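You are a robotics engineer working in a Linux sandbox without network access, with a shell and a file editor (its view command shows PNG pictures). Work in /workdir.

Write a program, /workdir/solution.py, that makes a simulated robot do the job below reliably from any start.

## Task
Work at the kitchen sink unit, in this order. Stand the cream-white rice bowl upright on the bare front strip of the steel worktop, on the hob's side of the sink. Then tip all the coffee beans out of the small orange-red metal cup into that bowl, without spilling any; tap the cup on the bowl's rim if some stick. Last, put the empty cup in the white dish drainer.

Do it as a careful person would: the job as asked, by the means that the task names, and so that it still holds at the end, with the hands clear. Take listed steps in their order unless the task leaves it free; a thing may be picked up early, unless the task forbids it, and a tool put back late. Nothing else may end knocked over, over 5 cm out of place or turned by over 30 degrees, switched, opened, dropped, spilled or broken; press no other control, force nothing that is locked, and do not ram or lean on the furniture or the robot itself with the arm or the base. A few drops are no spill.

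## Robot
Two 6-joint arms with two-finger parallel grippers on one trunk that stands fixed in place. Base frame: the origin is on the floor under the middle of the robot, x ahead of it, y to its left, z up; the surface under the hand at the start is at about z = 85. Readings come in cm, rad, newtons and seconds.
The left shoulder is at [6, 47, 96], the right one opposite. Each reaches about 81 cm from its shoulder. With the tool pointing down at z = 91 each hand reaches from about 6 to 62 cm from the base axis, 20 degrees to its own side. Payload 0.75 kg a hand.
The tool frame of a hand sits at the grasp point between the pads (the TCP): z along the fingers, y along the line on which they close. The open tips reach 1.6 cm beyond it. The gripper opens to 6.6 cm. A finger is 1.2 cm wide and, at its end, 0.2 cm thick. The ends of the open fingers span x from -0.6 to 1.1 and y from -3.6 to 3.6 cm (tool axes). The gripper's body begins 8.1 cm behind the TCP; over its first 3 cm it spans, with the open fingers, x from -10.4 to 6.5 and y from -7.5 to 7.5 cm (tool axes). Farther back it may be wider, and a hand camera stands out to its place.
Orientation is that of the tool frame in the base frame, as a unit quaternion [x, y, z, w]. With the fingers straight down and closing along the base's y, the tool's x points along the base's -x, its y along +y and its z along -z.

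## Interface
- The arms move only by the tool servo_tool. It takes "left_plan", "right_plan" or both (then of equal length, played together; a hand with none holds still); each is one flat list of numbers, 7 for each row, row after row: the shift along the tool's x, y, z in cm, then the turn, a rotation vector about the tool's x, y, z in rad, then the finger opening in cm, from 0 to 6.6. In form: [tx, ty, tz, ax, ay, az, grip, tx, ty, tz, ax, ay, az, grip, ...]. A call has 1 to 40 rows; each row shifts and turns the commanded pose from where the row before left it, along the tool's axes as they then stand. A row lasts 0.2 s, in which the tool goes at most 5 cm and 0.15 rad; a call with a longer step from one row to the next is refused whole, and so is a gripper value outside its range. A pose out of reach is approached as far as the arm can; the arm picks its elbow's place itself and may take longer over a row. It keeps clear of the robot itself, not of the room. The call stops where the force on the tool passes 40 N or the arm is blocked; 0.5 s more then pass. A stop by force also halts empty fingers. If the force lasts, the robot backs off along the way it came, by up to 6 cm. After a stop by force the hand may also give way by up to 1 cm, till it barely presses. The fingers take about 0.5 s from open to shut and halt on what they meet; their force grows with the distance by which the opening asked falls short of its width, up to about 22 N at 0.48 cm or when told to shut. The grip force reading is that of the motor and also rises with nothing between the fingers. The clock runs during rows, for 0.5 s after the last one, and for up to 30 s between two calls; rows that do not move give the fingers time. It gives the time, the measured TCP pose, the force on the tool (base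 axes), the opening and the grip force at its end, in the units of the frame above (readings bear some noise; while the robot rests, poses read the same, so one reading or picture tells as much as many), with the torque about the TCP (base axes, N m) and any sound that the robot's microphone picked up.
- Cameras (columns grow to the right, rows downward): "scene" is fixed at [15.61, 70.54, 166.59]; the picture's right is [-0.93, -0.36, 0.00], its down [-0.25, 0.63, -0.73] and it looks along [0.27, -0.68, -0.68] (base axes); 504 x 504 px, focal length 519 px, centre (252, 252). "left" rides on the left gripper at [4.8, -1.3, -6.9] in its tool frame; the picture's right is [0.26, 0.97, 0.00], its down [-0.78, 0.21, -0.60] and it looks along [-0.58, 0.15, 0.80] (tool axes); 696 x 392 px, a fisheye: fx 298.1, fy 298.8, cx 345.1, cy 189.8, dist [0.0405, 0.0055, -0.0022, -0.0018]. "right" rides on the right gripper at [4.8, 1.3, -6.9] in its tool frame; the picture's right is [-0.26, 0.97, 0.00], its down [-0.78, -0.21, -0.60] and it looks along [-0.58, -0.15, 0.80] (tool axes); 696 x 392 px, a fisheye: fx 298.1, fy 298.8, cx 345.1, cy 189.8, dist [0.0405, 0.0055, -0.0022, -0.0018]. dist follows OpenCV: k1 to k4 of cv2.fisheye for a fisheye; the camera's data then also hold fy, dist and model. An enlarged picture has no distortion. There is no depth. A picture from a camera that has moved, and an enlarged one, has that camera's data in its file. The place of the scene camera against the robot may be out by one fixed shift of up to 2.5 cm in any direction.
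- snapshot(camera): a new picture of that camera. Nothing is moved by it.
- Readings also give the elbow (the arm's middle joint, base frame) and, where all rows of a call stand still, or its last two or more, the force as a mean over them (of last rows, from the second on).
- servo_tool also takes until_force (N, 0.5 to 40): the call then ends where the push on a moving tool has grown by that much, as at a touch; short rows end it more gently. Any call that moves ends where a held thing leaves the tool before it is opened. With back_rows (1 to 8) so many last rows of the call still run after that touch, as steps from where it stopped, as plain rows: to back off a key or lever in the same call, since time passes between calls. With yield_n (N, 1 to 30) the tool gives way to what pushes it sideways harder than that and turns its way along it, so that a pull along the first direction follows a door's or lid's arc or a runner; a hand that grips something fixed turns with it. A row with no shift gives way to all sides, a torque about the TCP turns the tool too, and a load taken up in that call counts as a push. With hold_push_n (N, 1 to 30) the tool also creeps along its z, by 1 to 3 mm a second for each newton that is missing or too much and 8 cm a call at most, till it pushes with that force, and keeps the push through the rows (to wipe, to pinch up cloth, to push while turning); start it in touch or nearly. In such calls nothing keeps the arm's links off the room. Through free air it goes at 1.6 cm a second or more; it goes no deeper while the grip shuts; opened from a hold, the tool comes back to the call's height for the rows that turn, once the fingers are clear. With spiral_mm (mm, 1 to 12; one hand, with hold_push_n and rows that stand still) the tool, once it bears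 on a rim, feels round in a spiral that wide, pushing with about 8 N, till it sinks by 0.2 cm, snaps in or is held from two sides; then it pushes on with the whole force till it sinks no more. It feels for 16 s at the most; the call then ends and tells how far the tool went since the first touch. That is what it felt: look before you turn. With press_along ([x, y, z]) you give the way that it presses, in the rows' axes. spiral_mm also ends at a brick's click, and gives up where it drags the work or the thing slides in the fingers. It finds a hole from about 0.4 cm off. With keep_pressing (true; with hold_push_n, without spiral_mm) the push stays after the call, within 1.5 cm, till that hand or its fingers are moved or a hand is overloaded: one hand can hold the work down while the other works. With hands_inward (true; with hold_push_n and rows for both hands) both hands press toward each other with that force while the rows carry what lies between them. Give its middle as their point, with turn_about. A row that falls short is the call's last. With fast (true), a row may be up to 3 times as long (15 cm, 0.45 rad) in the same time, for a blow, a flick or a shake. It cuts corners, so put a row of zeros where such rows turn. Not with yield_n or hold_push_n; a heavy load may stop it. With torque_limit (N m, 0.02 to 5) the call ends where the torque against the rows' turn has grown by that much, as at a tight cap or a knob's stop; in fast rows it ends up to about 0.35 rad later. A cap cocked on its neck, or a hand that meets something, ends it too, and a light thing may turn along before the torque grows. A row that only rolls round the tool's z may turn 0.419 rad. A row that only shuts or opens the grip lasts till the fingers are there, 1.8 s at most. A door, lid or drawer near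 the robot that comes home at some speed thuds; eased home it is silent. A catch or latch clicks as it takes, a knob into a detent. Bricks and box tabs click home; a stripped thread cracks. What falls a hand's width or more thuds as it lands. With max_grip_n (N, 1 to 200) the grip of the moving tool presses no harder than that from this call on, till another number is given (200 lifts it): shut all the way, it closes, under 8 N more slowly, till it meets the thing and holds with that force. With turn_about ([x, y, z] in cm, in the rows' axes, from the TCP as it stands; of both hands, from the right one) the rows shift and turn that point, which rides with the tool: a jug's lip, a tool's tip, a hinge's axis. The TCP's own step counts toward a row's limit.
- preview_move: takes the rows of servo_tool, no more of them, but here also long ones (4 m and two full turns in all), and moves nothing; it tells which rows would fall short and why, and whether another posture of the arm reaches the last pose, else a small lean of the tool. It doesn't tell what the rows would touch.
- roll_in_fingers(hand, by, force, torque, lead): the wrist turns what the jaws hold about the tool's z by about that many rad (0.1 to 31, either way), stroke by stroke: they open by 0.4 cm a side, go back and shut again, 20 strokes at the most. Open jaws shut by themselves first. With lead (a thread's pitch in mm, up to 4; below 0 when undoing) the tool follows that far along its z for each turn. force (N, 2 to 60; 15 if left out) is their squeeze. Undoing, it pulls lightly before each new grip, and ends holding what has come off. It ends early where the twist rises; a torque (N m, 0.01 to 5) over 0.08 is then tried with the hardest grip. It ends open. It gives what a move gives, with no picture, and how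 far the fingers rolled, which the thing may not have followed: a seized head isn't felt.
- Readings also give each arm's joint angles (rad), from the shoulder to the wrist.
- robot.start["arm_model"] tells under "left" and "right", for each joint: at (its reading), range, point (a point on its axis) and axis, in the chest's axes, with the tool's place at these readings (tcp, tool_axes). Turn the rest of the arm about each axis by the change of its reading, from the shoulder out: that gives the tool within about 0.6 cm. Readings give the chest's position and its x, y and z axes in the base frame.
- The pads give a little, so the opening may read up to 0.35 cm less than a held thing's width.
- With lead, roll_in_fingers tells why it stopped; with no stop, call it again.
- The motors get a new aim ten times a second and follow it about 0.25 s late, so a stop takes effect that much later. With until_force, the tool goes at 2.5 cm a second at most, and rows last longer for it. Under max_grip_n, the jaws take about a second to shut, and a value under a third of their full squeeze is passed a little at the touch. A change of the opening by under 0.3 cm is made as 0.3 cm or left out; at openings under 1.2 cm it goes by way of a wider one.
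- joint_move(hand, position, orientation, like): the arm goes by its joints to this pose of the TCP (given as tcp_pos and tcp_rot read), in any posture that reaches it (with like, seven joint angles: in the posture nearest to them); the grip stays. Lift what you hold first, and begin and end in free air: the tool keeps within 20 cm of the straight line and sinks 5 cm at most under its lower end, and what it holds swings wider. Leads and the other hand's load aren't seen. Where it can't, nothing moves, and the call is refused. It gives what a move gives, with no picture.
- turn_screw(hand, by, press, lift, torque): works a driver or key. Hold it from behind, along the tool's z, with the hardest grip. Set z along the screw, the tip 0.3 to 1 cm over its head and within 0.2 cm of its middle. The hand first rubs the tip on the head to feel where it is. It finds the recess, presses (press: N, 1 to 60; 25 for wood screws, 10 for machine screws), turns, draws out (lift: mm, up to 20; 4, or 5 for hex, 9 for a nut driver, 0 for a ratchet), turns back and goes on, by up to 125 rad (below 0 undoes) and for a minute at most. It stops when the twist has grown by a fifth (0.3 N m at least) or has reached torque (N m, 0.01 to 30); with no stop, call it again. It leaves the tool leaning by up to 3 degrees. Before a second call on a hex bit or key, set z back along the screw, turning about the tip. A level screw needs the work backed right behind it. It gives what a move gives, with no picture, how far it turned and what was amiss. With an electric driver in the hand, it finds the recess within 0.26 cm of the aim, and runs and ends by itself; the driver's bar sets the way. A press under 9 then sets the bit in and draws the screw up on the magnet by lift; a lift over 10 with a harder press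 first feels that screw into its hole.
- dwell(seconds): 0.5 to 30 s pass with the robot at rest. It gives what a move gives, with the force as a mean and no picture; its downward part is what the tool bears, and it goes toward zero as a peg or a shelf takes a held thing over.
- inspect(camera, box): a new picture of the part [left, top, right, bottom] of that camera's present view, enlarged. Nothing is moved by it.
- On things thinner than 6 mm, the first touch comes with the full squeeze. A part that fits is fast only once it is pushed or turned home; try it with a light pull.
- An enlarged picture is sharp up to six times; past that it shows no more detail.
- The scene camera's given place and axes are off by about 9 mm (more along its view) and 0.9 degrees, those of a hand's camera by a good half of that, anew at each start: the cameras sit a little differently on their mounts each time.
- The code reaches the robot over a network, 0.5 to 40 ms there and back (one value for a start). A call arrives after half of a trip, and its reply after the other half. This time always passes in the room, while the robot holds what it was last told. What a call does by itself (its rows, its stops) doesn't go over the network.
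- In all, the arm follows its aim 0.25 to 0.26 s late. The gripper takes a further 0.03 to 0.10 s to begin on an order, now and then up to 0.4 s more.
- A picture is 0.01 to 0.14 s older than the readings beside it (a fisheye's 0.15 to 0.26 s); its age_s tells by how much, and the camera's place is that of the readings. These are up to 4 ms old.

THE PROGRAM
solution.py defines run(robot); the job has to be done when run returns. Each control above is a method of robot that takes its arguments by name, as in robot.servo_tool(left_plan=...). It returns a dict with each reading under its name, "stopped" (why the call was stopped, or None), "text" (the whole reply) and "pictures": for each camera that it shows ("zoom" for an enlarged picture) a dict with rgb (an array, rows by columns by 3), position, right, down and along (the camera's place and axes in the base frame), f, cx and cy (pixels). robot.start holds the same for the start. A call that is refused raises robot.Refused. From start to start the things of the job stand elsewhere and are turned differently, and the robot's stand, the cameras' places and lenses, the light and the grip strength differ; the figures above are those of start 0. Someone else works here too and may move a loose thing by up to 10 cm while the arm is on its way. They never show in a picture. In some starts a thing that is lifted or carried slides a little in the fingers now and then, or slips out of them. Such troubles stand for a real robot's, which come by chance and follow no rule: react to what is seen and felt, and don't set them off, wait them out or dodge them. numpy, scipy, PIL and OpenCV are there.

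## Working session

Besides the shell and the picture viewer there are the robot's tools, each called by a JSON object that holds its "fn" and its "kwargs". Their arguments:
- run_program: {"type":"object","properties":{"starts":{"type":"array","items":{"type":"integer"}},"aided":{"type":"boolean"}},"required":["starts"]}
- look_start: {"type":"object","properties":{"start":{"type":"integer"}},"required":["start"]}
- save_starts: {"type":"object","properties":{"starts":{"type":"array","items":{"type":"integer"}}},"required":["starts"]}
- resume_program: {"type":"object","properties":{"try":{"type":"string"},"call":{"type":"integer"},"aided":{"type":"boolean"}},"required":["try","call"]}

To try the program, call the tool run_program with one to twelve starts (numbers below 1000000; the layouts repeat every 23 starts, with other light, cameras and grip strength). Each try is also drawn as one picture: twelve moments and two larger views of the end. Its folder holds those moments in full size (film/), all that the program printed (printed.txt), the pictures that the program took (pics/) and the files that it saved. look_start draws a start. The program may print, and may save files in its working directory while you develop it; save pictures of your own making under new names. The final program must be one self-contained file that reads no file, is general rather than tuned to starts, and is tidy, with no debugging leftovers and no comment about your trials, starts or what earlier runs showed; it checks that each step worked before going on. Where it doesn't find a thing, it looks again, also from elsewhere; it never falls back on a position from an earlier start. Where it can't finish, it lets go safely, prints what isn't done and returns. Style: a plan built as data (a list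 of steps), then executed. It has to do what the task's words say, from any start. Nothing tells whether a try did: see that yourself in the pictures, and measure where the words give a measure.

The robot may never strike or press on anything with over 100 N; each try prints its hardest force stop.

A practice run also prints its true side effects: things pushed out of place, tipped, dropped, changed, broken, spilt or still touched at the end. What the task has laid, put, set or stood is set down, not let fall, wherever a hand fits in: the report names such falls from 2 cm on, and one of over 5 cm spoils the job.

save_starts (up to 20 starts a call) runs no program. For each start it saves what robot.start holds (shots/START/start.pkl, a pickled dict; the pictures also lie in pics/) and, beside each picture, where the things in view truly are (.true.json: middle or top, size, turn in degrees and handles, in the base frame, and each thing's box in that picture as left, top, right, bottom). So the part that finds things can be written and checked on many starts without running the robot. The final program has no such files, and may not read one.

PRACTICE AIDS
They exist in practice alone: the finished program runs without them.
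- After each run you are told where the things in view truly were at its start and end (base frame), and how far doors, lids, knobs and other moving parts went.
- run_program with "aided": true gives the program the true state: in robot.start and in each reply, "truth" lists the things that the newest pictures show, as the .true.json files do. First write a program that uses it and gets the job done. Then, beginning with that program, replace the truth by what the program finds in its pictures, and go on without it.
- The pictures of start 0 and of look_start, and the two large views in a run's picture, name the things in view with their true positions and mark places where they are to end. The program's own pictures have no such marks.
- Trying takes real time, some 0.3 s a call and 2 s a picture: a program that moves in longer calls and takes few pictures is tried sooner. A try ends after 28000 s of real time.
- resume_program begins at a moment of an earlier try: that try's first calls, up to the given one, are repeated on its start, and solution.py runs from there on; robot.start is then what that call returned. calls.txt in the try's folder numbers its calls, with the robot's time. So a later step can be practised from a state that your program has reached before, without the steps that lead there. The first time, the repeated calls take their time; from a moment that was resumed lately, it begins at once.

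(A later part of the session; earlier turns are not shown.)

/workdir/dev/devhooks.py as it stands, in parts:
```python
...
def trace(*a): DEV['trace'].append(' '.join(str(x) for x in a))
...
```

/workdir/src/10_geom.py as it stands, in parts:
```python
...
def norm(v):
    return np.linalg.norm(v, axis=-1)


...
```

{"fn": "run_program", "kwargs": {"starts": [24,25,26,27,28,29,30,31,32,33,35,36], "aided": true}}

```text
start 24: the program ran to its end; ended at 161 s after 116 calls; force stops 0; side effects: none; picture: runs/011_start24/film.png
truly, at the start (base frame, cm): rice bowl middle [51.0, 2.9, 89.0], turned 0.0 degrees; steel worktop top [32.0, -28.0, 85.0], turned 0.0 degrees; coffee bean cup middle [27.3, 0.9, 87.7], turned 137.0 degrees; dish drainer middle [54.7, 2.7, 90.1], turned 8.0 degrees; induction hob lower button middle [41.7, -33.2, 86.6], slid to -0.0 (shut 0.0, open 0.2); induction hob higher button middle [41.7, -37.2, 86.6], slid to -0.0 (shut 0.0, open 0.2); induction hob power button middle [41.7, -42.2, 86.6], slid to -0.0 (shut 0.0, open 0.2); drip tub middle [54.7, 2.7, 89.6], turned 8.0 degrees; kitchen tap spout middle [58.8, 34.3, 97.7], turned to 0.0 degrees (shut -35.0, open 35.0)
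truly, at the end (base frame, cm): rice bowl middle [33.2, -25.8, 88.0], turned -16.0 degrees; steel worktop top [32.0, -28.0, 85.0], turned 0.0 degrees; coffee bean cup middle [58.2, 8.5, 88.7], turned 152.0 degrees; dish drainer middle [54.7, 2.7, 90.1], turned 8.0 degrees; induction hob power button middle [41.7, -42.2, 86.6], slid to -0.0 (shut 0.0, open 0.2); kitchen light switch middle [21.3, -78.3, 122.3], turned to 5.0 degrees (shut -5.0, open 5.0); induction hob higher button middle [41.7, -37.2, 86.6], slid to -0.0 (shut 0.0, open 0.2); induction hob lower button middle [41.7, -33.2, 86.6], slid to -0.0 (shut 0.0, open 0.2)
truly, parts that move: induction hob lower button slides from 0 (shut) to 2 (open) mm: -0 at the start, -0 to -0 on the way, -0 at the end; induction hob higher button slides from 0 (shut) to 2 (open) mm: -0 at the start, -0 to -0 on the way, -0 at the end; induction hob power button slides from 0 (shut) to 2 (open) mm: -0 at the start, -0 to -0 on the way, -0 at the end; kitchen tap spout turns from -35 (shut) to 35 (open) degrees: 0 at the start, 0 to 0 on the way, 0 at the end; kitchen tap lever turns from 0 (shut) to 25 (open) degrees: -0 at the start, -0 to -0 on the way, -0 at the end; kitchen tap heat collar turns from -40 (shut) to 40 (open) degrees: -0 at the start, -0 to -0 on the way, -0 at the end; window crescent latch turns from 0 (shut) to 170 (open) degrees: -0 at the start, -0 to -0 on the way, -0 at the end; kitchen light switch turns from -5 (shut) to 5 (open) degrees: 5 at the start, 5 to 5 on the way, 5 at the end

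start 25: the program ran to its end; ended at 69 s after 52 calls; force stops 0; side effects: none; picture: runs/011_start25/film.png
truly, at the start (base frame, cm): rice bowl middle [51.0, -7.1, 89.0], turned 0.0 degrees; steel worktop top [32.0, -38.0, 85.0], turned 0.0 degrees; coffee bean cup middle [28.2, -4.4, 87.5], turned 148.0 degrees; dish drainer middle [54.7, -7.3, 90.1], turned 8.0 degrees; induction hob lower button middle [41.7, -43.2, 86.6], slid to -0.0 (shut 0.0, open 0.2); induction hob higher button middle [41.7, -47.2, 86.6], slid to -0.0 (shut 0.0, open 0.2); kitchen tap spout middle [58.8, 24.3, 97.7], turned to 0.0 degrees (shut -35.0, open 35.0); drip tub middle [54.7, -7.3, 89.6], turned 8.0 degrees; induction hob power button middle [41.7, -52.2, 86.6], slid to -0.0 (shut 0.0, open 0.2)
truly, at the end (base frame, cm): rice bowl middle [31.1, -39.9, 88.0], turned -107.0 degrees; steel worktop top [32.0, -38.0, 85.0], turned 0.0 degrees; coffee bean cup middle [34.6, -3.0, 87.5], turned 154.0 degrees; dish drainer middle [54.7, -7.3, 90.1], turned 8.0 degrees; drip tub middle [54.7, -7.3, 89.6], turned 8.0 degrees; induction hob lower button middle [41.7, -43.2, 86.6], slid to -0.0 (shut 0.0, open 0.2); kitchen tap spout middle [58.8, 24.3, 97.7], turned to 0.0 degrees (shut -35.0, open 35.0); induction hob higher button middle [41.7, -47.2, 86.6], slid to -0.0 (shut 0.0, open 0.2)
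truly, parts that move: induction hob lower button slides from 0 (shut) to 2 (open) mm: -0 at the start, -0 to -0 on the way, -0 at the end; induction hob higher button slides from 0 (shut) to 2 (open) mm: -0 at the start, -0 to -0 on the way, -0 at the end; kitchen tap spout turns from -35 (shut) to 35 (open) degrees: 0 at the start, 0 to 0 on the way, 0 at the end; induction hob power button slides from 0 (shut) to 2 (open) mm: -0 at the start, -0 to -0 on the way, -0 at the end
TROUBLE no cup

start 26: the program ran to its end; ended at 167 s after 118 calls; force stops 0; side effects: none; picture: runs/011_start26/film.png
truly, at the start (base frame, cm): rice bowl middle [56.0, 2.9, 89.0], turned 0.0 degrees; steel worktop top [37.0, -28.0, 85.0], turned 0.0 degrees; coffee bean cup middle [33.8, -0.7, 87.5], turned -176.0 degrees; dish drainer middle [59.7, 2.7, 90.1], turned 8.0 degrees; induction hob lower button middle [46.7, -33.2, 86.6], slid to -0.0 (shut 0.0, open 0.2); induction hob higher button middle [46.7, -37.2, 86.6], slid to -0.0 (shut 0.0, open 0.2); drip tub middle [59.7, 2.7, 89.6], turned 8.0 degrees
truly, at the end (base frame, cm): rice bowl middle [37.0, -28.5, 88.0], turned -2.0 degrees; steel worktop top [37.0, -28.0, 85.0], turned 0.0 degrees; coffee bean cup middle [59.1, 5.9, 88.7], turned -146.0 degrees; dish drainer middle [59.7, 2.6, 90.1], turned 8.0 degrees; kitchen light switch middle [26.3, -78.3, 122.3], turned to 5.0 degrees (shut -5.0, open 5.0); induction hob power button middle [46.7, -42.2, 86.6], slid to -0.0 (shut 0.0, open 0.2); induction hob higher button middle [46.7, -37.2, 86.6], slid to -0.0 (shut 0.0, open 0.2); induction hob lower button middle [46.7, -33.2, 86.6], slid to -0.0 (shut 0.0, open 0.2); kitchen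 tap spout middle [63.8, 34.3, 97.7], turned to 0.0 degrees (shut -35.0, open 35.0)
truly, parts that move: induction hob lower button slides from 0 (shut) to 2 (open) mm: -0 at the start, -0 to -0 on the way, -0 at the end; induction hob higher button slides from 0 (shut) to 2 (open) mm: -0 at the start, -0 to -0 on the way, -0 at the end; kitchen tap spout turns from -35 (shut) to 35 (open) degrees: 0 at the start, 0 to 0 on the way, 0 at the end; induction hob power button slides from 0 (shut) to 2 (open) mm: -0 at the start, -0 to -0 on the way, -0 at the end; kitchen tap lever turns from 0 (shut) to 25 (open) degrees: -0 at the start, -0 to -0 on the way, -0 at the end; kitchen light switch turns from -5 (shut) to 5 (open) degrees: 5 at the start, 5 to 5 on the way, 5 at the end

start 27: the program ran to its end; ended at 159 s after 110 calls; force stops 0; side effects: none; picture: runs/011_start27/film.png
truly, at the start (base frame, cm): rice bowl middle [56.0, -2.1, 89.0], turned 0.0 degrees; steel worktop top [37.0, -33.0, 85.0], turned 0.0 degrees; coffee bean cup middle [33.6, -4.1, 87.5], turned 123.0 degrees; dish drainer middle [59.7, -2.3, 90.1], turned 8.0 degrees; induction hob lower button middle [46.7, -38.2, 86.6], slid to -0.0 (shut 0.0, open 0.2); induction hob higher button middle [46.7, -42.2, 86.6], slid to -0.0 (shut 0.0, open 0.2); kitchen tap spout middle [63.8, 29.3, 97.7], turned to 0.0 degrees (shut -35.0, open 35.0); induction hob power button middle [46.7, -47.2, 86.6], slid to -0.0 (shut 0.0, open 0.2)
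truly, at the end (base frame, cm): rice bowl middle [37.0, -33.4, 88.0], turned -20.0 degrees; coffee bean cup middle [61.6, 0.3, 88.6], turned 144.0 degrees; dish drainer middle [59.7, -2.3, 90.1], turned 8.0 degrees; induction hob higher button middle [46.7, -42.2, 86.6], slid to -0.0 (shut 0.0, open 0.2); induction hob power button middle [46.7, -47.2, 86.6], slid to -0.0 (shut 0.0, open 0.2); induction hob lower button middle [46.7, -38.2, 86.6], slid to -0.0 (shut 0.0, open 0.2); kitchen light switch middle [26.3, -83.3, 122.3], turned to 5.0 degrees (shut -5.0, open 5.0)
truly, parts that move: induction hob lower button slides from 0 (shut) to 2 (open) mm: -0 at the start, -0 to -0 on the way, -0 at the end; induction hob higher button slides from 0 (shut) to 2 (open) mm: -0 at the start, -0 to -0 on the way, -0 at the end; kitchen tap spout turns from -35 (shut) to 35 (open) degrees: 0 at the start, 0 to 0 on the way, 0 at the end; induction hob power button slides from 0 (shut) to 2 (open) mm: -0 at the start, -0 to -0 on the way, -0 at the end; window crescent latch turns from 0 (shut) to 170 (open) degrees: -0 at the start, -0 to -0 on the way, -0 at the end; kitchen tap lever turns from 0 (shut) to 25 (open) degrees: -0 at the start, -0 to -0 on the way, -0 at the end; kitchen light switch turns from -5 (shut) to 5 (open) degrees: 5 at the start, 5 to 5 on the way, 5 at the end

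start 28: the program ran to its end; ended at 156 s after 109 calls; force stops 0; side effects: none; picture: runs/011_start28/film.png
truly, at the start (base frame, cm): rice bowl middle [51.0, -2.1, 89.0], turned 0.0 degrees; steel worktop top [32.0, -33.0, 85.0], turned 0.0 degrees; coffee bean cup middle [27.0, -13.0, 87.7], turned -117.0 degrees; dish drainer middle [54.7, -2.3, 90.1], turned 8.0 degrees; induction hob lower button middle [41.7, -38.2, 86.6], slid to -0.0 (shut 0.0, open 0.2); kitchen tap spout middle [58.8, 29.3, 97.7], turned to 0.0 degrees (shut -35.0, open 35.0); induction hob higher button middle [41.7, -42.2, 86.6], slid to -0.0 (shut 0.0, open 0.2); induction hob power button middle [41.7, -47.2, 86.6], slid to -0.0 (shut 0.0, open 0.2); drip tub middle [54.7, -2.3, 89.6], turned 8.0 degrees
truly, at the end (base frame, cm): rice bowl middle [31.7, -33.4, 88.0], turned -65.0 degrees; steel worktop top [32.0, -33.0, 85.0], turned 0.0 degrees; coffee bean cup middle [59.8, -3.8, 88.5], turned -152.0 degrees; dish drainer middle [54.7, -2.3, 90.1], turned 8.0 degrees; induction hob higher button middle [41.7, -42.2, 86.6], slid to -0.0 (shut 0.0, open 0.2); induction hob power button middle [41.7, -47.2, 86.6], slid to -0.0 (shut 0.0, open 0.2); induction hob lower button middle [41.7, -38.2, 86.6], slid to -0.0 (shut 0.0, open 0.2); kitchen light switch middle [21.3, -83.3, 122.3], turned to 5.0 degrees (shut -5.0, open 5.0); kitchen tap spout middle [58.8, 29.3, 97.7], turned to 0.0 degrees (shut -35.0, open 35.0)
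truly, parts that move: induction hob lower button slides from 0 (shut) to 2 (open) mm: -0 at the start, -0 to -0 on the way, -0 at the end; kitchen tap spout turns from -35 (shut) to 35 (open) degrees: 0 at the start, 0 to 0 on the way, 0 at the end; induction hob higher button slides from 0 (shut) to 2 (open) mm: -0 at the start, -0 to -0 on the way, -0 at the end; induction hob power button slides from 0 (shut) to 2 (open) mm: -0 at the start, -0 to -0 on the way, -0 at the end; kitchen tap lever turns from 0 (shut) to 25 (open) degrees: -0 at the start, -0 to -0 on the way, -0 at the end; window crescent latch turns from 0 (shut) to 170 (open) degrees: -0 at the start, -0 to -0 on the way, -0 at the end; kitchen tap heat collar turns from -40 (shut) to 40 (open) degrees: -0 at the start, -0 to -0 on the way, -0 at the end; kitchen light switch turns from -5 (shut) to 5 (open) degrees: 5 at the start, 5 to 5 on the way, 5 at the end

start 29: the program ran to its end; ended at 169 s after 115 calls; force stops 0; side effects: none; picture: runs/011_start29/film.png
truly, at the start (base frame, cm): rice bowl middle [56.0, -7.1, 89.0], turned 0.0 degrees; steel worktop top [37.0, -38.0, 85.0], turned 0.0 degrees; coffee bean cup middle [32.7, -1.5, 87.7], turned -11.0 degrees; dish drainer middle [59.7, -7.3, 90.1], turned 8.0 degrees; induction hob lower button middle [46.7, -43.2, 86.6], slid to -0.0 (shut 0.0, open 0.2); induction hob higher button middle [46.7, -47.2, 86.6], slid to -0.0 (shut 0.0, open 0.2); induction hob power button middle [46.7, -52.2, 86.6], slid to -0.0 (shut 0.0, open 0.2); kitchen tap spout middle [63.8, 24.3, 97.7], turned to 0.0 degrees (shut -35.0, open 35.0)
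truly, at the end (base frame, cm): rice bowl middle [37.2, -37.9, 88.0], turned 6.0 degrees; steel worktop top [37.0, -38.0, 85.0], turned 0.0 degrees; coffee bean cup middle [64.9, -7.5, 88.6], turned -35.0 degrees; dish drainer middle [59.7, -7.3, 90.1], turned 8.0 degrees; induction hob lower button middle [46.7, -43.2, 86.6], slid to -0.0 (shut 0.0, open 0.2); induction hob higher button middle [46.7, -47.2, 86.6], slid to -0.0 (shut 0.0, open 0.2); induction hob power button middle [46.7, -52.2, 86.6], slid to -0.0 (shut 0.0, open 0.2)
truly, parts that move: induction hob lower button slides from 0 (shut) to 2 (open) mm: -0 at the start, -0 to -0 on the way, -0 at the end; induction hob higher button slides from 0 (shut) to 2 (open) mm: -0 at the start, -0 to -0 on the way, -0 at the end; induction hob power button slides from 0 (shut) to 2 (open) mm: -0 at the start, -0 to -0 on the way, -0 at the end; kitchen tap spout turns from -35 (shut) to 35 (open) degrees: 0 at the start, 0 to 0 on the way, 0 at the end; kitchen tap lever turns from 0 (shut) to 25 (open) degrees: -0 at the start, -0 to -0 on the way, -0 at the end; kitchen tap heat collar turns from -40 (shut) to 40 (open) degrees: -0 at the start, -0 to -0 on the way, -0 at the end; window crescent latch turns from 0 (shut) to 170 (open) degrees: -0 at the start, -0 to -0 on the way, -0 at the end

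start 30: the program ran to its end; ended at 158 s after 115 calls; force stops 0; side effects: none; picture: runs/011_start30/film.png
truly, at the start (base frame, cm): rice bowl middle [51.0, -2.1, 89.0], turned 0.0 degrees; steel worktop top [32.0, -33.0, 85.0], turned 0.0 degrees; coffee bean cup middle [26.9, -8.2, 87.8], turned -113.0 degrees; dish drainer middle [54.7, -2.3, 90.1], turned 8.0 degrees; induction hob lower button middle [41.7, -38.2, 86.6], slid to -0.0 (shut 0.0, open 0.2); kitchen tap spout middle [58.8, 29.3, 97.7], turned to 0.0 degrees (shut -35.0, open 35.0); induction hob higher button middle [41.7, -42.2, 86.6], slid to -0.0 (shut 0.0, open 0.2); drip tub middle [54.7, -2.3, 89.6], turned 8.0 degrees; induction hob power button middle [41.7, -47.2, 86.6], slid to -0.0 (shut 0.0, open 0.2)
truly, at the end (base frame, cm): rice bowl middle [32.3, -33.7, 88.0], turned -65.0 degrees; steel worktop top [32.0, -33.0, 85.0], turned 0.0 degrees; coffee bean cup middle [59.3, -3.2, 88.6], turned -151.0 degrees; dish drainer middle [54.7, -2.3, 90.1], turned 8.0 degrees; induction hob higher button middle [41.7, -42.2, 86.6], slid to -0.0 (shut 0.0, open 0.2); induction hob power button middle [41.7, -47.2, 86.6], slid to -0.0 (shut 0.0, open 0.2); induction hob lower button middle [41.7, -38.2, 86.6], slid to -0.0 (shut 0.0, open 0.2); kitchen light switch middle [21.3, -83.3, 122.3], turned to 5.0 degrees (shut -5.0, open 5.0); kitchen tap spout middle [58.8, 29.3, 97.7], turned to 0.0 degrees (shut -35.0, open 35.0)
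truly, parts that move: induction hob lower button slides from 0 (shut) to 2 (open) mm: -0 at the start, -0 to -0 on the way, -0 at the end; kitchen tap spout turns from -35 (shut) to 35 (open) degrees: 0 at the start, 0 to 0 on the way, 0 at the end; induction hob higher button slides from 0 (shut) to 2 (open) mm: -0 at the start, -0 to -0 on the way, -0 at the end; induction hob power button slides from 0 (shut) to 2 (open) mm: -0 at the start, -0 to -0 on the way, -0 at the end; kitchen tap lever turns from 0 (shut) to 25 (open) degrees: -0 at the start, -0 to -0 on the way, -0 at the end; window crescent latch turns from 0 (shut) to 170 (open) degrees: -0 at the start, -0 to -0 on the way, -0 at the end; kitchen tap heat collar turns from -40 (shut) to 40 (open) degrees: -0 at the start, -0 to -0 on the way, -0 at the end; kitchen light switch turns from -5 (shut) to 5 (open) degrees: 5 at the start, 5 to 5 on the way, 5 at the end

start 31: the program ran to its end; ended at 166 s after 116 calls; force stops 0; side effects: none; picture: runs/011_start31/film.png
truly, at the start (base frame, cm): rice bowl middle [56.0, 2.9, 89.0], turned 0.0 degrees; steel worktop top [37.0, -28.0, 85.0], turned 0.0 degrees; coffee bean cup middle [32.6, -16.5, 87.7], turned -137.0 degrees; dish drainer middle [59.7, 2.7, 90.1], turned 8.0 degrees; induction hob lower button middle [46.7, -33.2, 86.6], slid to -0.0 (shut 0.0, open 0.2); induction hob higher button middle [46.7, -37.2, 86.6], slid to -0.0 (shut 0.0, open 0.2); kitchen tap spout middle [63.8, 34.3, 97.7], turned to 0.0 degrees (shut -35.0, open 35.0); induction hob power button middle [46.7, -42.2, 86.6], slid to -0.0 (shut 0.0, open 0.2)
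truly, at the end (base frame, cm): rice bowl middle [36.7, -34.2, 88.0], turned 10.0 degrees; steel worktop top [37.0, -28.0, 85.0], turned 0.0 degrees; coffee bean cup middle [59.6, 6.7, 88.7], turned -94.0 degrees; dish drainer middle [59.7, 2.7, 90.1], turned 8.0 degrees; kitchen light switch middle [26.3, -78.3, 122.3], turned to 5.0 degrees (shut -5.0, open 5.0); induction hob power button middle [46.7, -42.2, 86.6], slid to -0.0 (shut 0.0, open 0.2); induction hob higher button middle [46.7, -37.2, 86.6], slid to -0.0 (shut 0.0, open 0.2); induction hob lower button middle [46.7, -33.2, 86.6], slid to -0.0 (shut 0.0, open 0.2); kitchen tap spout middle [63.8, 34.3, 97.7], turned to 0.0 degrees (shut -35.0, open 35.0)
truly, parts that move: induction hob lower button slides from 0 (shut) to 2 (open) mm: -0 at the start, -0 to -0 on the way, -0 at the end; induction hob higher button slides from 0 (shut) to 2 (open) mm: -0 at the start, -0 to -0 on the way, -0 at the end; kitchen tap spout turns from -35 (shut) to 35 (open) degrees: 0 at the start, 0 to 0 on the way, 0 at the end; induction hob power button slides from 0 (shut) to 2 (open) mm: -0 at the start, -0 to -0 on the way, -0 at the end; kitchen tap lever turns from 0 (shut) to 25 (open) degrees: -0 at the start, -0 to -0 on the way, -0 at the end; kitchen light switch turns from -5 (shut) to 5 (open) degrees: 5 at the start, 5 to 5 on the way, 5 at the end

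start 32: the program ran to its end; ended at 164 s after 120 calls; force stops 0; side effects: none; picture: runs/011_start32/film.png
truly, at the start (base frame, cm): rice bowl middle [56.0, -2.1, 89.0], turned 0.0 degrees; steel worktop top [37.0, -33.0, 85.0], turned 0.0 degrees; coffee bean cup middle [31.6, -4.0, 87.8], turned 94.0 degrees; dish drainer middle [59.7, -2.3, 90.1], turned 8.0 degrees; drip tub middle [59.7, -2.3, 89.6], turned 8.0 degrees; induction hob lower button middle [46.7, -38.2, 86.6], slid to -0.0 (shut 0.0, open 0.2)
truly, at the end (base frame, cm): rice bowl middle [36.7, -32.8, 88.0], turned 8.0 degrees; steel worktop top [37.0, -33.0, 85.0], turned 0.0 degrees; coffee bean cup middle [63.2, 2.3, 88.7], turned 109.0 degrees; dish drainer middle [59.7, -2.3, 90.1], turned 8.0 degrees; induction hob higher button middle [46.7, -42.2, 86.6], slid to -0.0 (shut 0.0, open 0.2); induction hob power button middle [46.7, -47.2, 86.6], slid to -0.0 (shut 0.0, open 0.2); induction hob lower button middle [46.7, -38.2, 86.6], slid to -0.0 (shut 0.0, open 0.2); kitchen light switch middle [26.3, -83.3, 122.3], turned to 5.0 degrees (shut -5.0, open 5.0)
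truly, parts that move: induction hob lower button slides from 0 (shut) to 2 (open) mm: -0 at the start, -0 to -0 on the way, -0 at the end; induction hob higher button slides from 0 (shut) to 2 (open) mm: -0 at the start, -0 to -0 on the way, -0 at the end; induction hob power button slides from 0 (shut) to 2 (open) mm: -0 at the start, -0 to -0 on the way, -0 at the end; kitchen tap spout turns from -35 (shut) to 35 (open) degrees: 0 at the start, 0 to 0 on the way, 0 at the end; kitchen tap lever turns from 0 (shut) to 25 (open) degrees: -0 at the start, -0 to -0 on the way, -0 at the end; window crescent latch turns from 0 (shut) to 170 (open) degrees: -0 at the start, -0 to -0 on the way, -0 at the end; kitchen tap heat collar turns from -40 (shut) to 40 (open) degrees: -0 at the start, -0 to -0 on the way, -0 at the end; kitchen light switch turns from -5 (shut) to 5 (open) degrees: 5 at the start, 5 to 5 on the way, 5 at the end

start 33: the program ran to its end; ended at 161 s after 116 calls; force stops 0; side effects: none; picture: runs/011_start33/film.png
truly, at the start (base frame, cm): rice bowl middle [51.0, 2.9, 89.0], turned 0.0 degrees; steel worktop top [32.0, -28.0, 85.0], turned 0.0 degrees; coffee bean cup middle [29.3, 6.6, 87.5], turned -16.0 degrees; dish drainer middle [54.7, 2.7, 90.1], turned 8.0 degrees; induction hob lower button middle [41.7, -33.2, 86.6], slid to -0.0 (shut 0.0, open 0.2); kitchen tap spout middle [58.8, 34.3, 97.7], turned to 0.0 degrees (shut -35.0, open 35.0); induction hob higher button middle [41.7, -37.2, 86.6], slid to -0.0 (shut 0.0, open 0.2); induction hob power button middle [41.7, -42.2, 86.6], slid to -0.0 (shut 0.0, open 0.2); drip tub middle [54.7, 2.7, 89.6], turned 8.0 degrees; kitchen tap lever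 middle [70.7, 36.0, 103.6], turned to -0.0 degrees (shut 0.0, open 25.0)
truly, at the end (base frame, cm): rice bowl middle [32.5, -27.2, 88.0], turned -30.0 degrees; steel worktop top [32.0, -28.0, 85.0], turned 0.0 degrees; coffee bean cup middle [57.5, 7.1, 88.7], turned -3.0 degrees; dish drainer middle [54.7, 2.7, 90.1], turned 8.0 degrees; induction hob power button middle [41.7, -42.2, 86.6], slid to -0.0 (shut 0.0, open 0.2); kitchen light switch middle [21.3, -78.3, 122.3], turned to 5.0 degrees (shut -5.0, open 5.0); induction hob higher button middle [41.7, -37.2, 86.6], slid to -0.0 (shut 0.0, open 0.2); induction hob lower button middle [41.7, -33.2, 86.6], slid to -0.0 (shut 0.0, open 0.2); kitchen tap spout middle [58.8, 34.3, 97.7], turned to 0.0 degrees (shut -35.0, open 35.0)
truly, parts that move: induction hob lower button slides from 0 (shut) to 2 (open) mm: -0 at the start, -0 to -0 on the way, -0 at the end; kitchen tap spout turns from -35 (shut) to 35 (open) degrees: 0 at the start, 0 to 0 on the way, 0 at the end; induction hob higher button slides from 0 (shut) to 2 (open) mm: -0 at the start, -0 to -0 on the way, -0 at the end; induction hob power button slides from 0 (shut) to 2 (open) mm: -0 at the start, -0 to -0 on the way, -0 at the end; kitchen tap lever turns from 0 (shut) to 25 (open) degrees: -0 at the start, -0 to -0 on the way, -0 at the end; kitchen tap heat collar turns from -40 (shut) to 40 (open) degrees: -0 at the start, -0 to -0 on the way, -0 at the end; window crescent latch turns from 0 (shut) to 170 (open) degrees: -0 at the start, -0 to -0 on the way, -0 at the end; kitchen light switch turns from -5 (shut) to 5 (open) degrees: 5 at the start, 5 to 5 on the way, 5 at the end

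start 35: the program ran to its end; ended at 163 s after 117 calls; force stops 0; side effects: none; picture: runs/011_start35/film.png
truly, at the start (base frame, cm): rice bowl middle [51.0, 2.9, 89.0], turned 0.0 degrees; steel worktop top [32.0, -28.0, 85.0], turned 0.0 degrees; coffee bean cup middle [28.1, -7.5, 87.5], turned 140.0 degrees; dish drainer middle [54.7, 2.7, 90.1], turned 8.0 degrees; kitchen tap spout middle [58.8, 34.3, 97.7], turned to 0.0 degrees (shut -35.0, open 35.0); induction hob lower button middle [41.7, -33.2, 86.6], slid to -0.0 (shut 0.0, open 0.2); induction hob higher button middle [41.7, -37.2, 86.6], slid to -0.0 (shut 0.0, open 0.2); drip tub middle [54.7, 2.7, 89.6], turned 8.0 degrees; kitchen tap lever middle [70.7, 36.0, 103.6], turned to -0.0 degrees (shut 0.0, open 25.0); induction hob power button middle [41.7, -42.2, 86.6], slid to -0.0 (shut 0.0, open 0.2)
truly, at the end (base frame, cm): rice bowl middle [32.4, -28.2, 88.0], turned -41.0 degrees; steel worktop top [32.0, -28.0, 85.0], turned 0.0 degrees; coffee bean cup middle [57.3, 5.8, 88.6], turned 148.0 degrees; dish drainer middle [54.7, 2.7, 90.1], turned 8.0 degrees; induction hob power button middle [41.7, -42.2, 86.6], slid to -0.0 (shut 0.0, open 0.2); induction hob higher button middle [41.7, -37.2, 86.6], slid to -0.0 (shut 0.0, open 0.2); kitchen light switch middle [21.3, -78.3, 122.3], turned to 5.0 degrees (shut -5.0, open 5.0); induction hob lower button middle [41.7, -33.2, 86.6], slid to -0.0 (shut 0.0, open 0.2); kitchen tap spout middle [58.8, 34.3, 97.7], turned to 0.0 degrees (shut -35.0, open 35.0)
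truly, parts that move: kitchen tap spout turns from -35 (shut) to 35 (open) degrees: 0 at the start, 0 to 0 on the way, 0 at the end; induction hob lower button slides from 0 (shut) to 2 (open) mm: -0 at the start, -0 to -0 on the way, -0 at the end; induction hob higher button slides from 0 (shut) to 2 (open) mm: -0 at the start, -0 to -0 on the way, -0 at the end; kitchen tap lever turns from 0 (shut) to 25 (open) degrees: -0 at the start, -0 to -0 on the way, -0 at the end; induction hob power button slides from 0 (shut) to 2 (open) mm: -0 at the start, -0 to -0 on the way, -0 at the end; window crescent latch turns from 0 (shut) to 170 (open) degrees: -0 at the start, -0 to -0 on the way, -0 at the end; kitchen light switch turns from -5 (shut) to 5 (open) degrees: 5 at the start, 5 to 5 on the way, 5 at the end

start 36: the program ran to its end; ended at 90 s after 58 calls; force stops 0; side effects: bean cup is still touched; picture: runs/011_start36/film.png
truly, at the start (base frame, cm): rice bowl middle [51.0, 17.9, 89.0], turned 0.0 degrees; steel worktop top [32.0, -13.0, 85.0], turned 0.0 degrees; coffee bean cup middle [27.2, 19.8, 87.7], turned 137.0 degrees; dish drainer middle [54.7, 17.7, 90.1], turned 8.0 degrees; induction hob power button middle [41.7, -27.2, 86.6], slid to -0.0 (shut 0.0, open 0.2); induction hob higher button middle [41.7, -22.2, 86.6], slid to -0.0 (shut 0.0, open 0.2); induction hob lower button middle [41.7, -18.2, 86.6], slid to -0.0 (shut 0.0, open 0.2); drip tub middle [54.7, 17.7, 89.6], turned 8.0 degrees
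truly, at the end (base frame, cm): rice bowl middle [32.1, -13.2, 88.0], turned -90.0 degrees; steel worktop top [32.0, -13.0, 85.0], turned 0.0 degrees; coffee bean cup middle [28.9, -3.4, 99.0], turned 111.0 degrees; dish drainer middle [54.7, 17.7, 90.1], turned 8.0 degrees; induction hob lower button middle [41.7, -18.2, 86.6], slid to -0.0 (shut 0.0, open 0.2); induction hob higher button middle [41.7, -22.2, 86.6], slid to -0.0 (shut 0.0, open 0.2); induction hob power button middle [41.7, -27.2, 86.6], slid to -0.0 (shut 0.0, open 0.2); drip tub middle [54.7, 17.7, 89.6], turned 8.0 degrees; palm scrubbing brush middle [22.4, -26.1, 63.5], turned -90.0 degrees
truly, parts that move: induction hob power button slides from 0 (shut) to 2 (open) mm: -0 at the start, -0 to -0 on the way, -0 at the end; induction hob higher button slides from 0 (shut) to 2 (open) mm: -0 at the start, -0 to -0 on the way, -0 at the end; induction hob lower button slides from 0 (shut) to 2 (open) mm: -0 at the start, -0 to -0 on the way, -0 at the end; kitchen tap spout turns from -35 (shut) to 35 (open) degrees: 0 at the start, 0 to 0 on the way, 0 at the end; kitchen tap lever turns from 0 (shut) to 25 (open) degrees: -0 at the start, -0 to -0 on the way, -0 at the end; kitchen tap heat collar turns from -40 (shut) to 40 (open) degrees: -0 at the start, -0 to -0 on the way, -0 at the end; window crescent latch turns from 0 (shut) to 170 (open) degrees: -0 at the start, -0 to -0 on the way, -0 at the end
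TROUBLE the left arm was stopped: out of reach
```

```bash
cd /workdir; grep -n -A22 "cup_top" runs/011_start25/trace.txt | cut -c1-220; echo; tail -22 runs/011_start36/trace.txt | cut -c1-260; grep -h "MOVED" runs/011*/printed.txt; grep -l "MOVED" runs/011*/printed.txt; grep -h -o "\['.*\]" runs/011*/trace.txt | cut -c1-200| sort | uniq -c | sort -rn | head -20
```

```text
41:PIC 9 cup_top
42-cupgrasp 4.994133600973378 35
43-    r 58.8 p [23.03 -8.12 96.19] -aim [ 0.2   0.04 -0.6 ] -goal [ 0.2   0.04 -0.6 ] F [ 1. 12. -4.] gap 6.6 q [-78.  40. 107.]  B [31.1, -39.9, 88.0] 0 C [28.2, -4.4, 87.5] 0
44-    r 59.7 p [22.93 -8.   93.47] -aim [0.1  0.16 0.68] -goal [0.1  0.16 0.68] F [-2.  4.  6.] gap 6.6 q [-87.  38. 120.]  B [31.1, -39.9, 88.0] 0 C [28.2, -4.4, 87.5] 0
45-    r 60.6 p [22.93 -8.14 92.73] -aim [0.19 0.16 0.55] -goal [ 0.1   0.02 -0.06] F [-0.  3.  5.] gap 6.6 q [-89.  38. 122.]  B [31.1, -39.9, 88.0] 0 C [28.2, -4.4, 87.5] 0
46-PIC 10 cup_pre8
47-    r 61.9 p [24.69 -7.08 90.76] -aim [ 0.   -0.17  0.26] -goal [-0.15 -0.33 -0.31] F [ -4. -11.   3.] gap 6.6 q [-95.  36. 126.]  B [31.1, -39.9, 88.0] 0 C [28.7, -4.2, 87.5] 0
48-    r 62.8 p [24.84 -6.78 90.94] -aim [ 0.01 -0.17  0.17] -goal [-0.   -0.03 -0.13] F [ -4. -12.   2.] gap 6.6 q [-94.  36. 125.]  B [31.1, -39.9, 88.0] 0 C [28.8, -4.1, 87.5] 0
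49-PIC 11 cup_pre5
50-    r 64.2 p [26.5  -5.57 89.56] -aim [-0.01 -0.16  0.13] -goal [-0.02  0.   -0.07] F [ -6. -10.   4.] gap 6.6 q [-98.  34. 127.]  B [31.1, -39.9, 88.0] 0 C [30.9, -3.6, 87.5] 0
51-PIC 12 cup_pre2
52-    r 65.1 p [27.34 -5.08 88.91] -aim [-0.02 -0.25  0.15] -goal [-0.02 -0.09 -0.01] F [ -4. -10.   3.] gap 6.6 q [-100.   34.  128.]  B [31.1, -39.9, 88.0] 0 C [31.6, -3.4, 87.5] 0
53-    r 66.0 p [28.2  -4.39 88.2 ] -aim [-0.02 -0.21  0.15] -goal [0.   0.01 0.  ] F [ -5. -10.   3.] gap 6.6 q [-101.   33.  129.]  B [31.1, -39.9, 88.0] 0 C [31.9, -3.5, 87.5] 0
54-    r 67.7 p [28.24 -4.34 88.15] -aim [ 0.02 -0.16  0.1 ] -goal [ 0.04  0.06 -0.05] F [ -4. -11.   5.] gap 0.0 q [-101.   33.  129.]  B [31.1, -39.9, 88.0] 0 C [34.6, -3.0, 87.5] 0
55-    r 69.4 p [28.15 -4.72 89.9 ] -aim [-0.05 -0.32 -1.3 ] -goal [-0.05 -0.32 -1.3 ] F [-2. -1. -9.] gap 0.0 q [-93.  32. 120.]  B [31.1, -39.9, 88.0] 0 C [34.6, -3.0, 87.5] 0
56-PIC 13 cup_lift

cupgrasp 5.079457088553441 50
    l 70.9 p [23.23 14.61 97.38] -aim [ 0.24 -0.17  0.39] -goal [ 0.24 -0.17  0.39] F [ 2. -1.  4.] gap 6.55 q [-39. 105. 135.]  B [32.1, -13.2, 88.0] 0 C [27.2, 19.8, 87.7] 5
    l 71.8 p [23.31 14.63 93.57] -aim [ 0.32 -0.15  0.58] -goal [ 0.32 -0.15  0.58] F [ 1. -3.  6.] gap 6.55 q [-39. 101. 139.]  B [32.1, -13.2, 88.0] 0 C [27.2, 19.8, 87.7] 5
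    l 72.7 p [23.06 14.73 92.99] -aim [ 0.36 -0.18  0.52] -goal [ 0.07 -0.05  0.  ] F [ 1. -2.  4.] gap 6.55 q [-39. 100. 140.]  B [32.1, -13.2, 88.0] 0 C [27.2, 19.8, 87.7] 5
PIC 10 cup_pre8
    l 74.0 p [24.29 16.6  90.71] -aim [ 0.06 -0.23 -0.03] -goal [-0.28 -0.06 -0.56] F [-0. -8.  2.] gap 6.55 q [-39.  95. 141.]  B [32.1, -13.2, 88.0] 0 C [27.2, 19.8, 87.7] 5
    l 74.9 p [24.57 16.73 90.75] -aim [ 0.09 -0.16 -0.5 ] -goal [ 0.    0.07 -0.52] F [ 1. -6. -3.] gap 6.55 q [-39.  95. 141.]  B [32.1, -13.2, 88.0] 0 C [27.2, 19.8, 87.7] 5
    l 75.8 p [24.56 16.86 90.85] -aim [ 0.09  0.03 -0.86] -goal [-0.01  0.2  -0.42] F [ 0. -3. -6.] gap 6.55 q [-39.  96. 140.]  B [32.1, -13.2, 88.0] 0 C [27.2, 19.8, 87.7] 5
    l 76.7 p [24.57 16.81 91.13] -aim [ 0.09  0.16 -0.96] -goal [ 0.    0.15 -0.14] F [-1.  2. -8.] gap 6.55 q [-40.  96. 140.]  B [32.1, -13.2, 88.0] 0 C [27.2, 19.8, 87.7] 5
    l 77.6 p [24.59 16.68 91.29] -aim [ 0.11  0.16 -0.92] -goal [0.02 0.02 0.02] F [-1.  4. -6.] gap 6.55 q [-40.  96. 140.]  B [32.1, -13.2, 88.0] 0 C [27.2, 19.8, 87.7] 5
PIC 11 cup_pre5
    l 78.9 p [25.82 17.96 89.99] -aim [ 0.04 -0.11 -0.77] -goal [-0.06 -0.27  0.16] F [  1. -16.  -6.] gap 6.55 q [-41.  93. 140.]  B [32.1, -13.2, 88.0] 0 C [27.3, 19.8, 87.7] 5
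    l 79.8 p [25.9  18.25 89.77] -aim [ 0.06 -0.07 -0.85] -goal [ 0.02  0.02 -0.06] F [  2. -16.  -7.] gap 6.55 q [-41.  93. 141.]  B [32.1, -13.2, 88.0] 0 C [27.3, 19.8, 87.7] 5
PIC 12 cup_pre2
    l 80.8 p [26.51 18.98 89.2 ] -aim [ 0.03 -0.11 -0.75] -goal [-0.03 -0.04  0.08] F [  2. -16.  -7.] gap 6.55 q [-41.  91. 141.]  B [32.1, -13.2, 88.0] 0 C [27.5, 19.8, 87.7] 5
    l 81.7 p [27.21 19.84 88.43] -aim [ 0.05 -0.06 -0.74] -goal [0.01 0.04 0.03] F [  2. -15.  -7.] gap 6.55 q [-42.  89. 142.]  B [32.1, -13.2, 88.0] 0 C [27.7, 19.8, 87.7] 5
    l 83.2 p [27.26 19.84 88.39] -aim [ 0.1  -0.06 -0.78] -goal [ 0.06  0.04 -0.01] F [  2. -13.  -0.] gap 5.49 q [-42.  89. 142.]  B [32.1, -13.2, 88.0] 0 C [28.1, 19.4, 87.8] 3
    l 84.5 p [27.23 20.05 90.27] -aim [ 0.03  0.25 -1.13] -goal [ 0.03  0.25 -1.13] F [-0. -0. -9.] gap 5.49 q [-42.  91. 140.]  B [32.1, -13.2, 88.0] 0 C [28.0, 19.7, 89.7] 3
PIC 13 cup_lift
    l 86.2 p [27.26 19.91 97.19] -aim [ 0.06  0.11 -1.21] -goal [ 0.06  0.11 -1.21] F [ 0. -1. -9.] gap 5.49 q [-43.  99. 132.]  B [32.1, -13.2, 88.0] 0 C [28.0, 19.7, 96.7] 3
pour -7.66258205720586 0 1
    l 90.3 p [28.83 -3.29 99.54] -aim [-1.27 21.91 -1.46] -goal [-1.27 21.91 -1.46] F [-0.  9.  0.] gap 5.47 q [-41. 113.  86.] ['left hand out of reach, approached as far as the arm can: row 17 (row 17: the arm is stretched; short by 1.7 cm and 0.035 rad)'] B
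      1 ['left hand out of reach, approached as far as the arm can: row 17 (row 17: the arm is stretched; short by 1.7 cm and 0.035 rad)'] B [32.1, -13.2, 88.0] 0 C [28.9, -3.4, 99.0]
```

```bash
cd /workdir && cat > dev/tr.py <<'E'
import re,sys,numpy as np
np.set_printoptions(precision=1,suppress=True,linewidth=200)
def parse(run):
    out=[];tag=''
    for l in open(run+'/trace.txt'):
        if l.startswith('PIC'): tag=l.split()[2];continue
        m=re.match(r'\s+([lr]) ([\d.]+) p \[(.*?)\] -aim \[(.*?)\] -goal \[(.*?)\] F \[(.*?)\] gap ([\d.]+).* B \[(.*?)\] (\S+) C \[(.*?)\] (\S+)',l)
        if m:
            f=lambda s:np.array([float(x) for x in s.replace(',',' ').split()])
            out.append(dict(tag=tag,h=m[1],t=float(m[2]),p=f(m[3]),aim=f(m[4]),goal=f(m[5]),gap=float(m[7]),B=f(m[8]),bt=float(m[9]),C=f(m[10]),ct=float(m[11])))
    return out
if __name__=='__main__':
  for run in sys.argv[1:]:
    P=parse(run);print(run)
    g=lambda tags:[x for x in P if x['tag'] in tags]
    print('  bowl gaps',sorted({x['gap'] for x in g(['bowl_lift','bowl_over'])}),'tilt',[x['bt'] for x in g(['bowl_lift'])],'cup gaps',[k for i,k in enumerate([x['gap'] for x in g(['cup_lift','bowl_side','pour0','pour90','pour180','poured_s','upright','show_scene','drain_via']) if x['h']==P[-1]['h']]) if i==0 or 1][::6])
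    pr=g(['pour0','pour90','pour180'])
    if pr:
        print('  C-p in pour',[ (x['C']-x['p']) for x in pr[::4]],'tilt',pr[-1]['ct'],'bowl max tilt',max(x['bt'] for x in pr),'moved',pr[-1]['B']-pr[0]['B'])
    c=g(['cup_top','cup_pre8','cup_pre5','cup_pre2'])
    print('  cup push',c[-2]['C']-c[0]['C'],'C-p',c[-2]['C']-c[-2]['p'],'tilt',c[-1]['ct'])
    for a,b in zip(P,P[1:]):
        for k in 'BC':
            if np.linalg.norm(a[k]-b[k])>1 and np.linalg.norm(b[k]-b['p'])>9 and np.linalg.norm(a[k]-a['p'])>9 and b['h']==P[-1]['h']: print('  JUMP',k,b['t'],b['tag'],a[k],b[k])
E
python3 dev/tr.py runs/011_*
```

```text
runs/011_start24
  bowl gaps [0.34, 0.36, 2.46, 2.48, 6.59] tilt [5.0, 6.0] cup gaps [5.14, 5.12, 5.12, 5.12, 5.12, 5.12, 5.12]
  C-p in pour [array([ 1.7,  1.6, -0.2]), array([ 1.1,  0.8, -1.6]), array([ 0.5,  0.4, -1.8]), array([ 0.8,  0.5, -1.6]), array([ 1.3,  1.4, -0.9]), array([ 1.3,  2.1, -0.4])] tilt 137.0 bowl max tilt 6.0 moved [1.  0.2 0. ]
  cup push [0.2 2.8 0.1] C-p [ 0.2  2.6 -0.6] tilt 5.0
runs/011_start25
  bowl gaps [0.37, 0.4, 2.45, 6.6] tilt [10.0, 10.0] cup gaps []
  cup push [6.4 1.4 0. ] C-p [ 6.4  1.3 -0.7] tilt 0.0
runs/011_start26
  bowl gaps [0.53, 2.52, 2.53, 6.6] tilt [6.0, 7.0] cup gaps [5.31, 5.31, 5.31, 5.31, 5.31, 5.31, 5.31]
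  C-p in pour [array([-0.1,  0.1, -0.5]), array([ 0. , -1.1, -0.1]), array([ 0.9, -0.8,  0. ]), array([ 1.1, -0.3,  0.3]), array([ 1.1, -0. ,  0.9]), array([0.6, 0.4, 1.3])] tilt 132.0 bowl max tilt 0.0 moved [0. 0. 0.]
  cup push [0.  0.1 0. ] C-p [-0.1  0.  -0.7] tilt 1.0
runs/011_start27
  bowl gaps [0.39, 0.41, 0.46, 2.5, 6.56] tilt [6.0, 8.0] cup gaps [5.13, 5.1, 5.1, 5.1, 5.1, 5.02, 5.02]
  C-p in pour [array([-0. ,  0.1, -0.6]), array([-0.6, -2.1,  0.3]), array([ 1.4, -1.9,  0.7]), array([ 1.9, -1.3,  1. ]), array([ 2. , -0.8,  2.4]), array([1.2, 0.2, 3. ])] tilt 134.0 bowl max tilt 0.0 moved [0. 0. 0.]
  cup push [ 0.3 -0.1  0. ] C-p [ 0.1 -0.3 -0.7] tilt 2.0
runs/011_start28
  bowl gaps [0.47, 0.49, 2.5, 6.6] tilt [7.0, 1.0] cup gaps [5.33, 5.33, 5.33, 5.3, 5.3, 5.3, 5.3]
  C-p in pour [array([-0.5, -0.8, -1.5]), array([-0.7, -0.4, -0.9]), array([-0.1, -0.5, -0.7]), array([ 0.2, -0.6, -0.6]), array([ 0.2, -1.3, -0.7]), array([ 0.2, -1.8, -0.2])] tilt 129.0 bowl max tilt 0.0 moved [0. 0. 0.]
  cup push [ 0.9 -0.5  0. ] C-p [ 0.8 -0.6 -0.8] tilt 6.0
runs/011_start29
  bowl gaps [0.32, 0.4, 2.56, 6.55] tilt [5.0, 6.0] cup gaps [5.08, 5.08, 5.04, 5.04, 5.04, 5.0, 4.97, 4.97]
  C-p in pour [array([ 0. ,  0. , -0.9]), array([ 0.1,  0.2, -0.7]), array([ 0. ,  0.2, -0.7]), array([-0.1,  0.2, -0.8]), array([-0.1,  0.2, -0.9]), array([-0.1, -0.3, -1. ])] tilt 134.0 bowl max tilt 0.0 moved [0. 0. 0.]
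  cup push [-0.2  0.5  0. ] C-p [-0.3  0.4 -0.7] tilt 6.0
runs/011_start30
  bowl gaps [0.48, 0.51, 2.48, 6.6] tilt [7.0, 4.0] cup gaps [5.24, 5.24, 5.24, 5.24, 5.24, 5.2, 5.2]
  C-p in pour [array([-0.1, -0. , -0.8]), array([-0.5, -1.2, -0.3]), array([ 0.7, -1.2,  0.1]), array([ 1.1, -0.8,  0.3]), array([ 1.1, -0.8,  1. ]), array([ 0.7, -0.5,  1.4])] tilt 136.0 bowl max tilt 0.0 moved [0. 0. 0.]
  cup push [ 0.3 -0.2  0. ] C-p [ 0.2 -0.2 -0.7] tilt 7.0
runs/011_start31
  bowl gaps [0.34, 0.37, 0.4, 2.54, 6.54] tilt [3.0, 4.0] cup gaps [5.15, 5.05, 5.05, 5.05, 5.05, 4.99, 4.99, 4.99]
  C-p in pour [array([ 0.4,  0.4, -0.2]), array([ 0.3,  0.1, -0.4]), array([ 0.2, -0. , -0.4]), array([ 0.3,  0.2, -0.3]), array([ 0.4,  0.3, -0.1]), array([0.4, 0.5, 0. ])] tilt 134.0 bowl max tilt 0.0 moved [0. 0. 0.]
  cup push [0.1 0.7 0. ] C-p [ 0.   0.7 -0.6] tilt 6.0
runs/011_start32
  bowl gaps [0.25, 0.27, 2.45, 6.59] tilt [4.0, 7.0] cup gaps [5.15, 5.15, 5.15, 5.15, 5.15, 5.15, 5.15, 5.15]
  C-p in pour [array([ 0.4,  0.2, -0.9]), array([ 0.3,  0.3, -1. ]), array([ 0.2,  0.2, -1. ]), array([ 0.2,  0.3, -1. ]), array([ 0.3,  0.3, -1. ]), array([ 0.4, -0.1, -0.8])] tilt 132.0 bowl max tilt 0.0 moved [0. 0. 0.]
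  cup push [-0.2  1.   0. ] C-p [-0.2  0.9 -0.8] tilt 6.0
runs/011_start33
  bowl gaps [0.48, 2.48, 6.55] tilt [3.0, 5.0] cup gaps [5.22, 5.22, 5.22, 5.22, 5.22, 5.22, 5.22]
  C-p in pour [array([ 0.5,  0.7, -0.1]), array([ 0.4, -0. , -0.5]), array([ 0.5, -0.1, -0.5]), array([ 0.6,  0.2, -0.3]), array([0.7, 0.7, 0.1]), array([0.5, 1.1, 0.3])] tilt 133.0 bowl max tilt 0.0 moved [0. 0. 0.]
  cup push [-0.1  1.   0.1] C-p [-0.2  0.9 -0.6] tilt 3.0
runs/011_start35
  bowl gaps [0.49, 0.51, 2.5, 6.55] tilt [3.0, 4.0] cup gaps [5.14, 5.07, 5.03, 5.03, 5.03, 4.79, 4.79, 4.79]
  C-p in pour [array([-0.1, -0.1, -0.5]), array([-0. , -0.8,  0.1]), array([ 0.6, -0.6,  0.2]), array([ 0.7, -0.4,  0.5]), array([ 0.7, -0.3,  0.8]), array([0.3, 0. , 1. ])] tilt 131.0 bowl max tilt 0.0 moved [0. 0. 0.]
  cup push [0. 0. 0.] C-p [ 0.1 -0.1 -0.8] tilt 2.0
runs/011_start36
  bowl gaps [0.44, 0.45, 0.47, 2.55, 6.55] tilt [3.0, 7.0] cup gaps [5.49]
  cup push [ 0.9 -0.4  0.1] C-p [ 0.8 -0.4 -0.6] tilt 3.0
```

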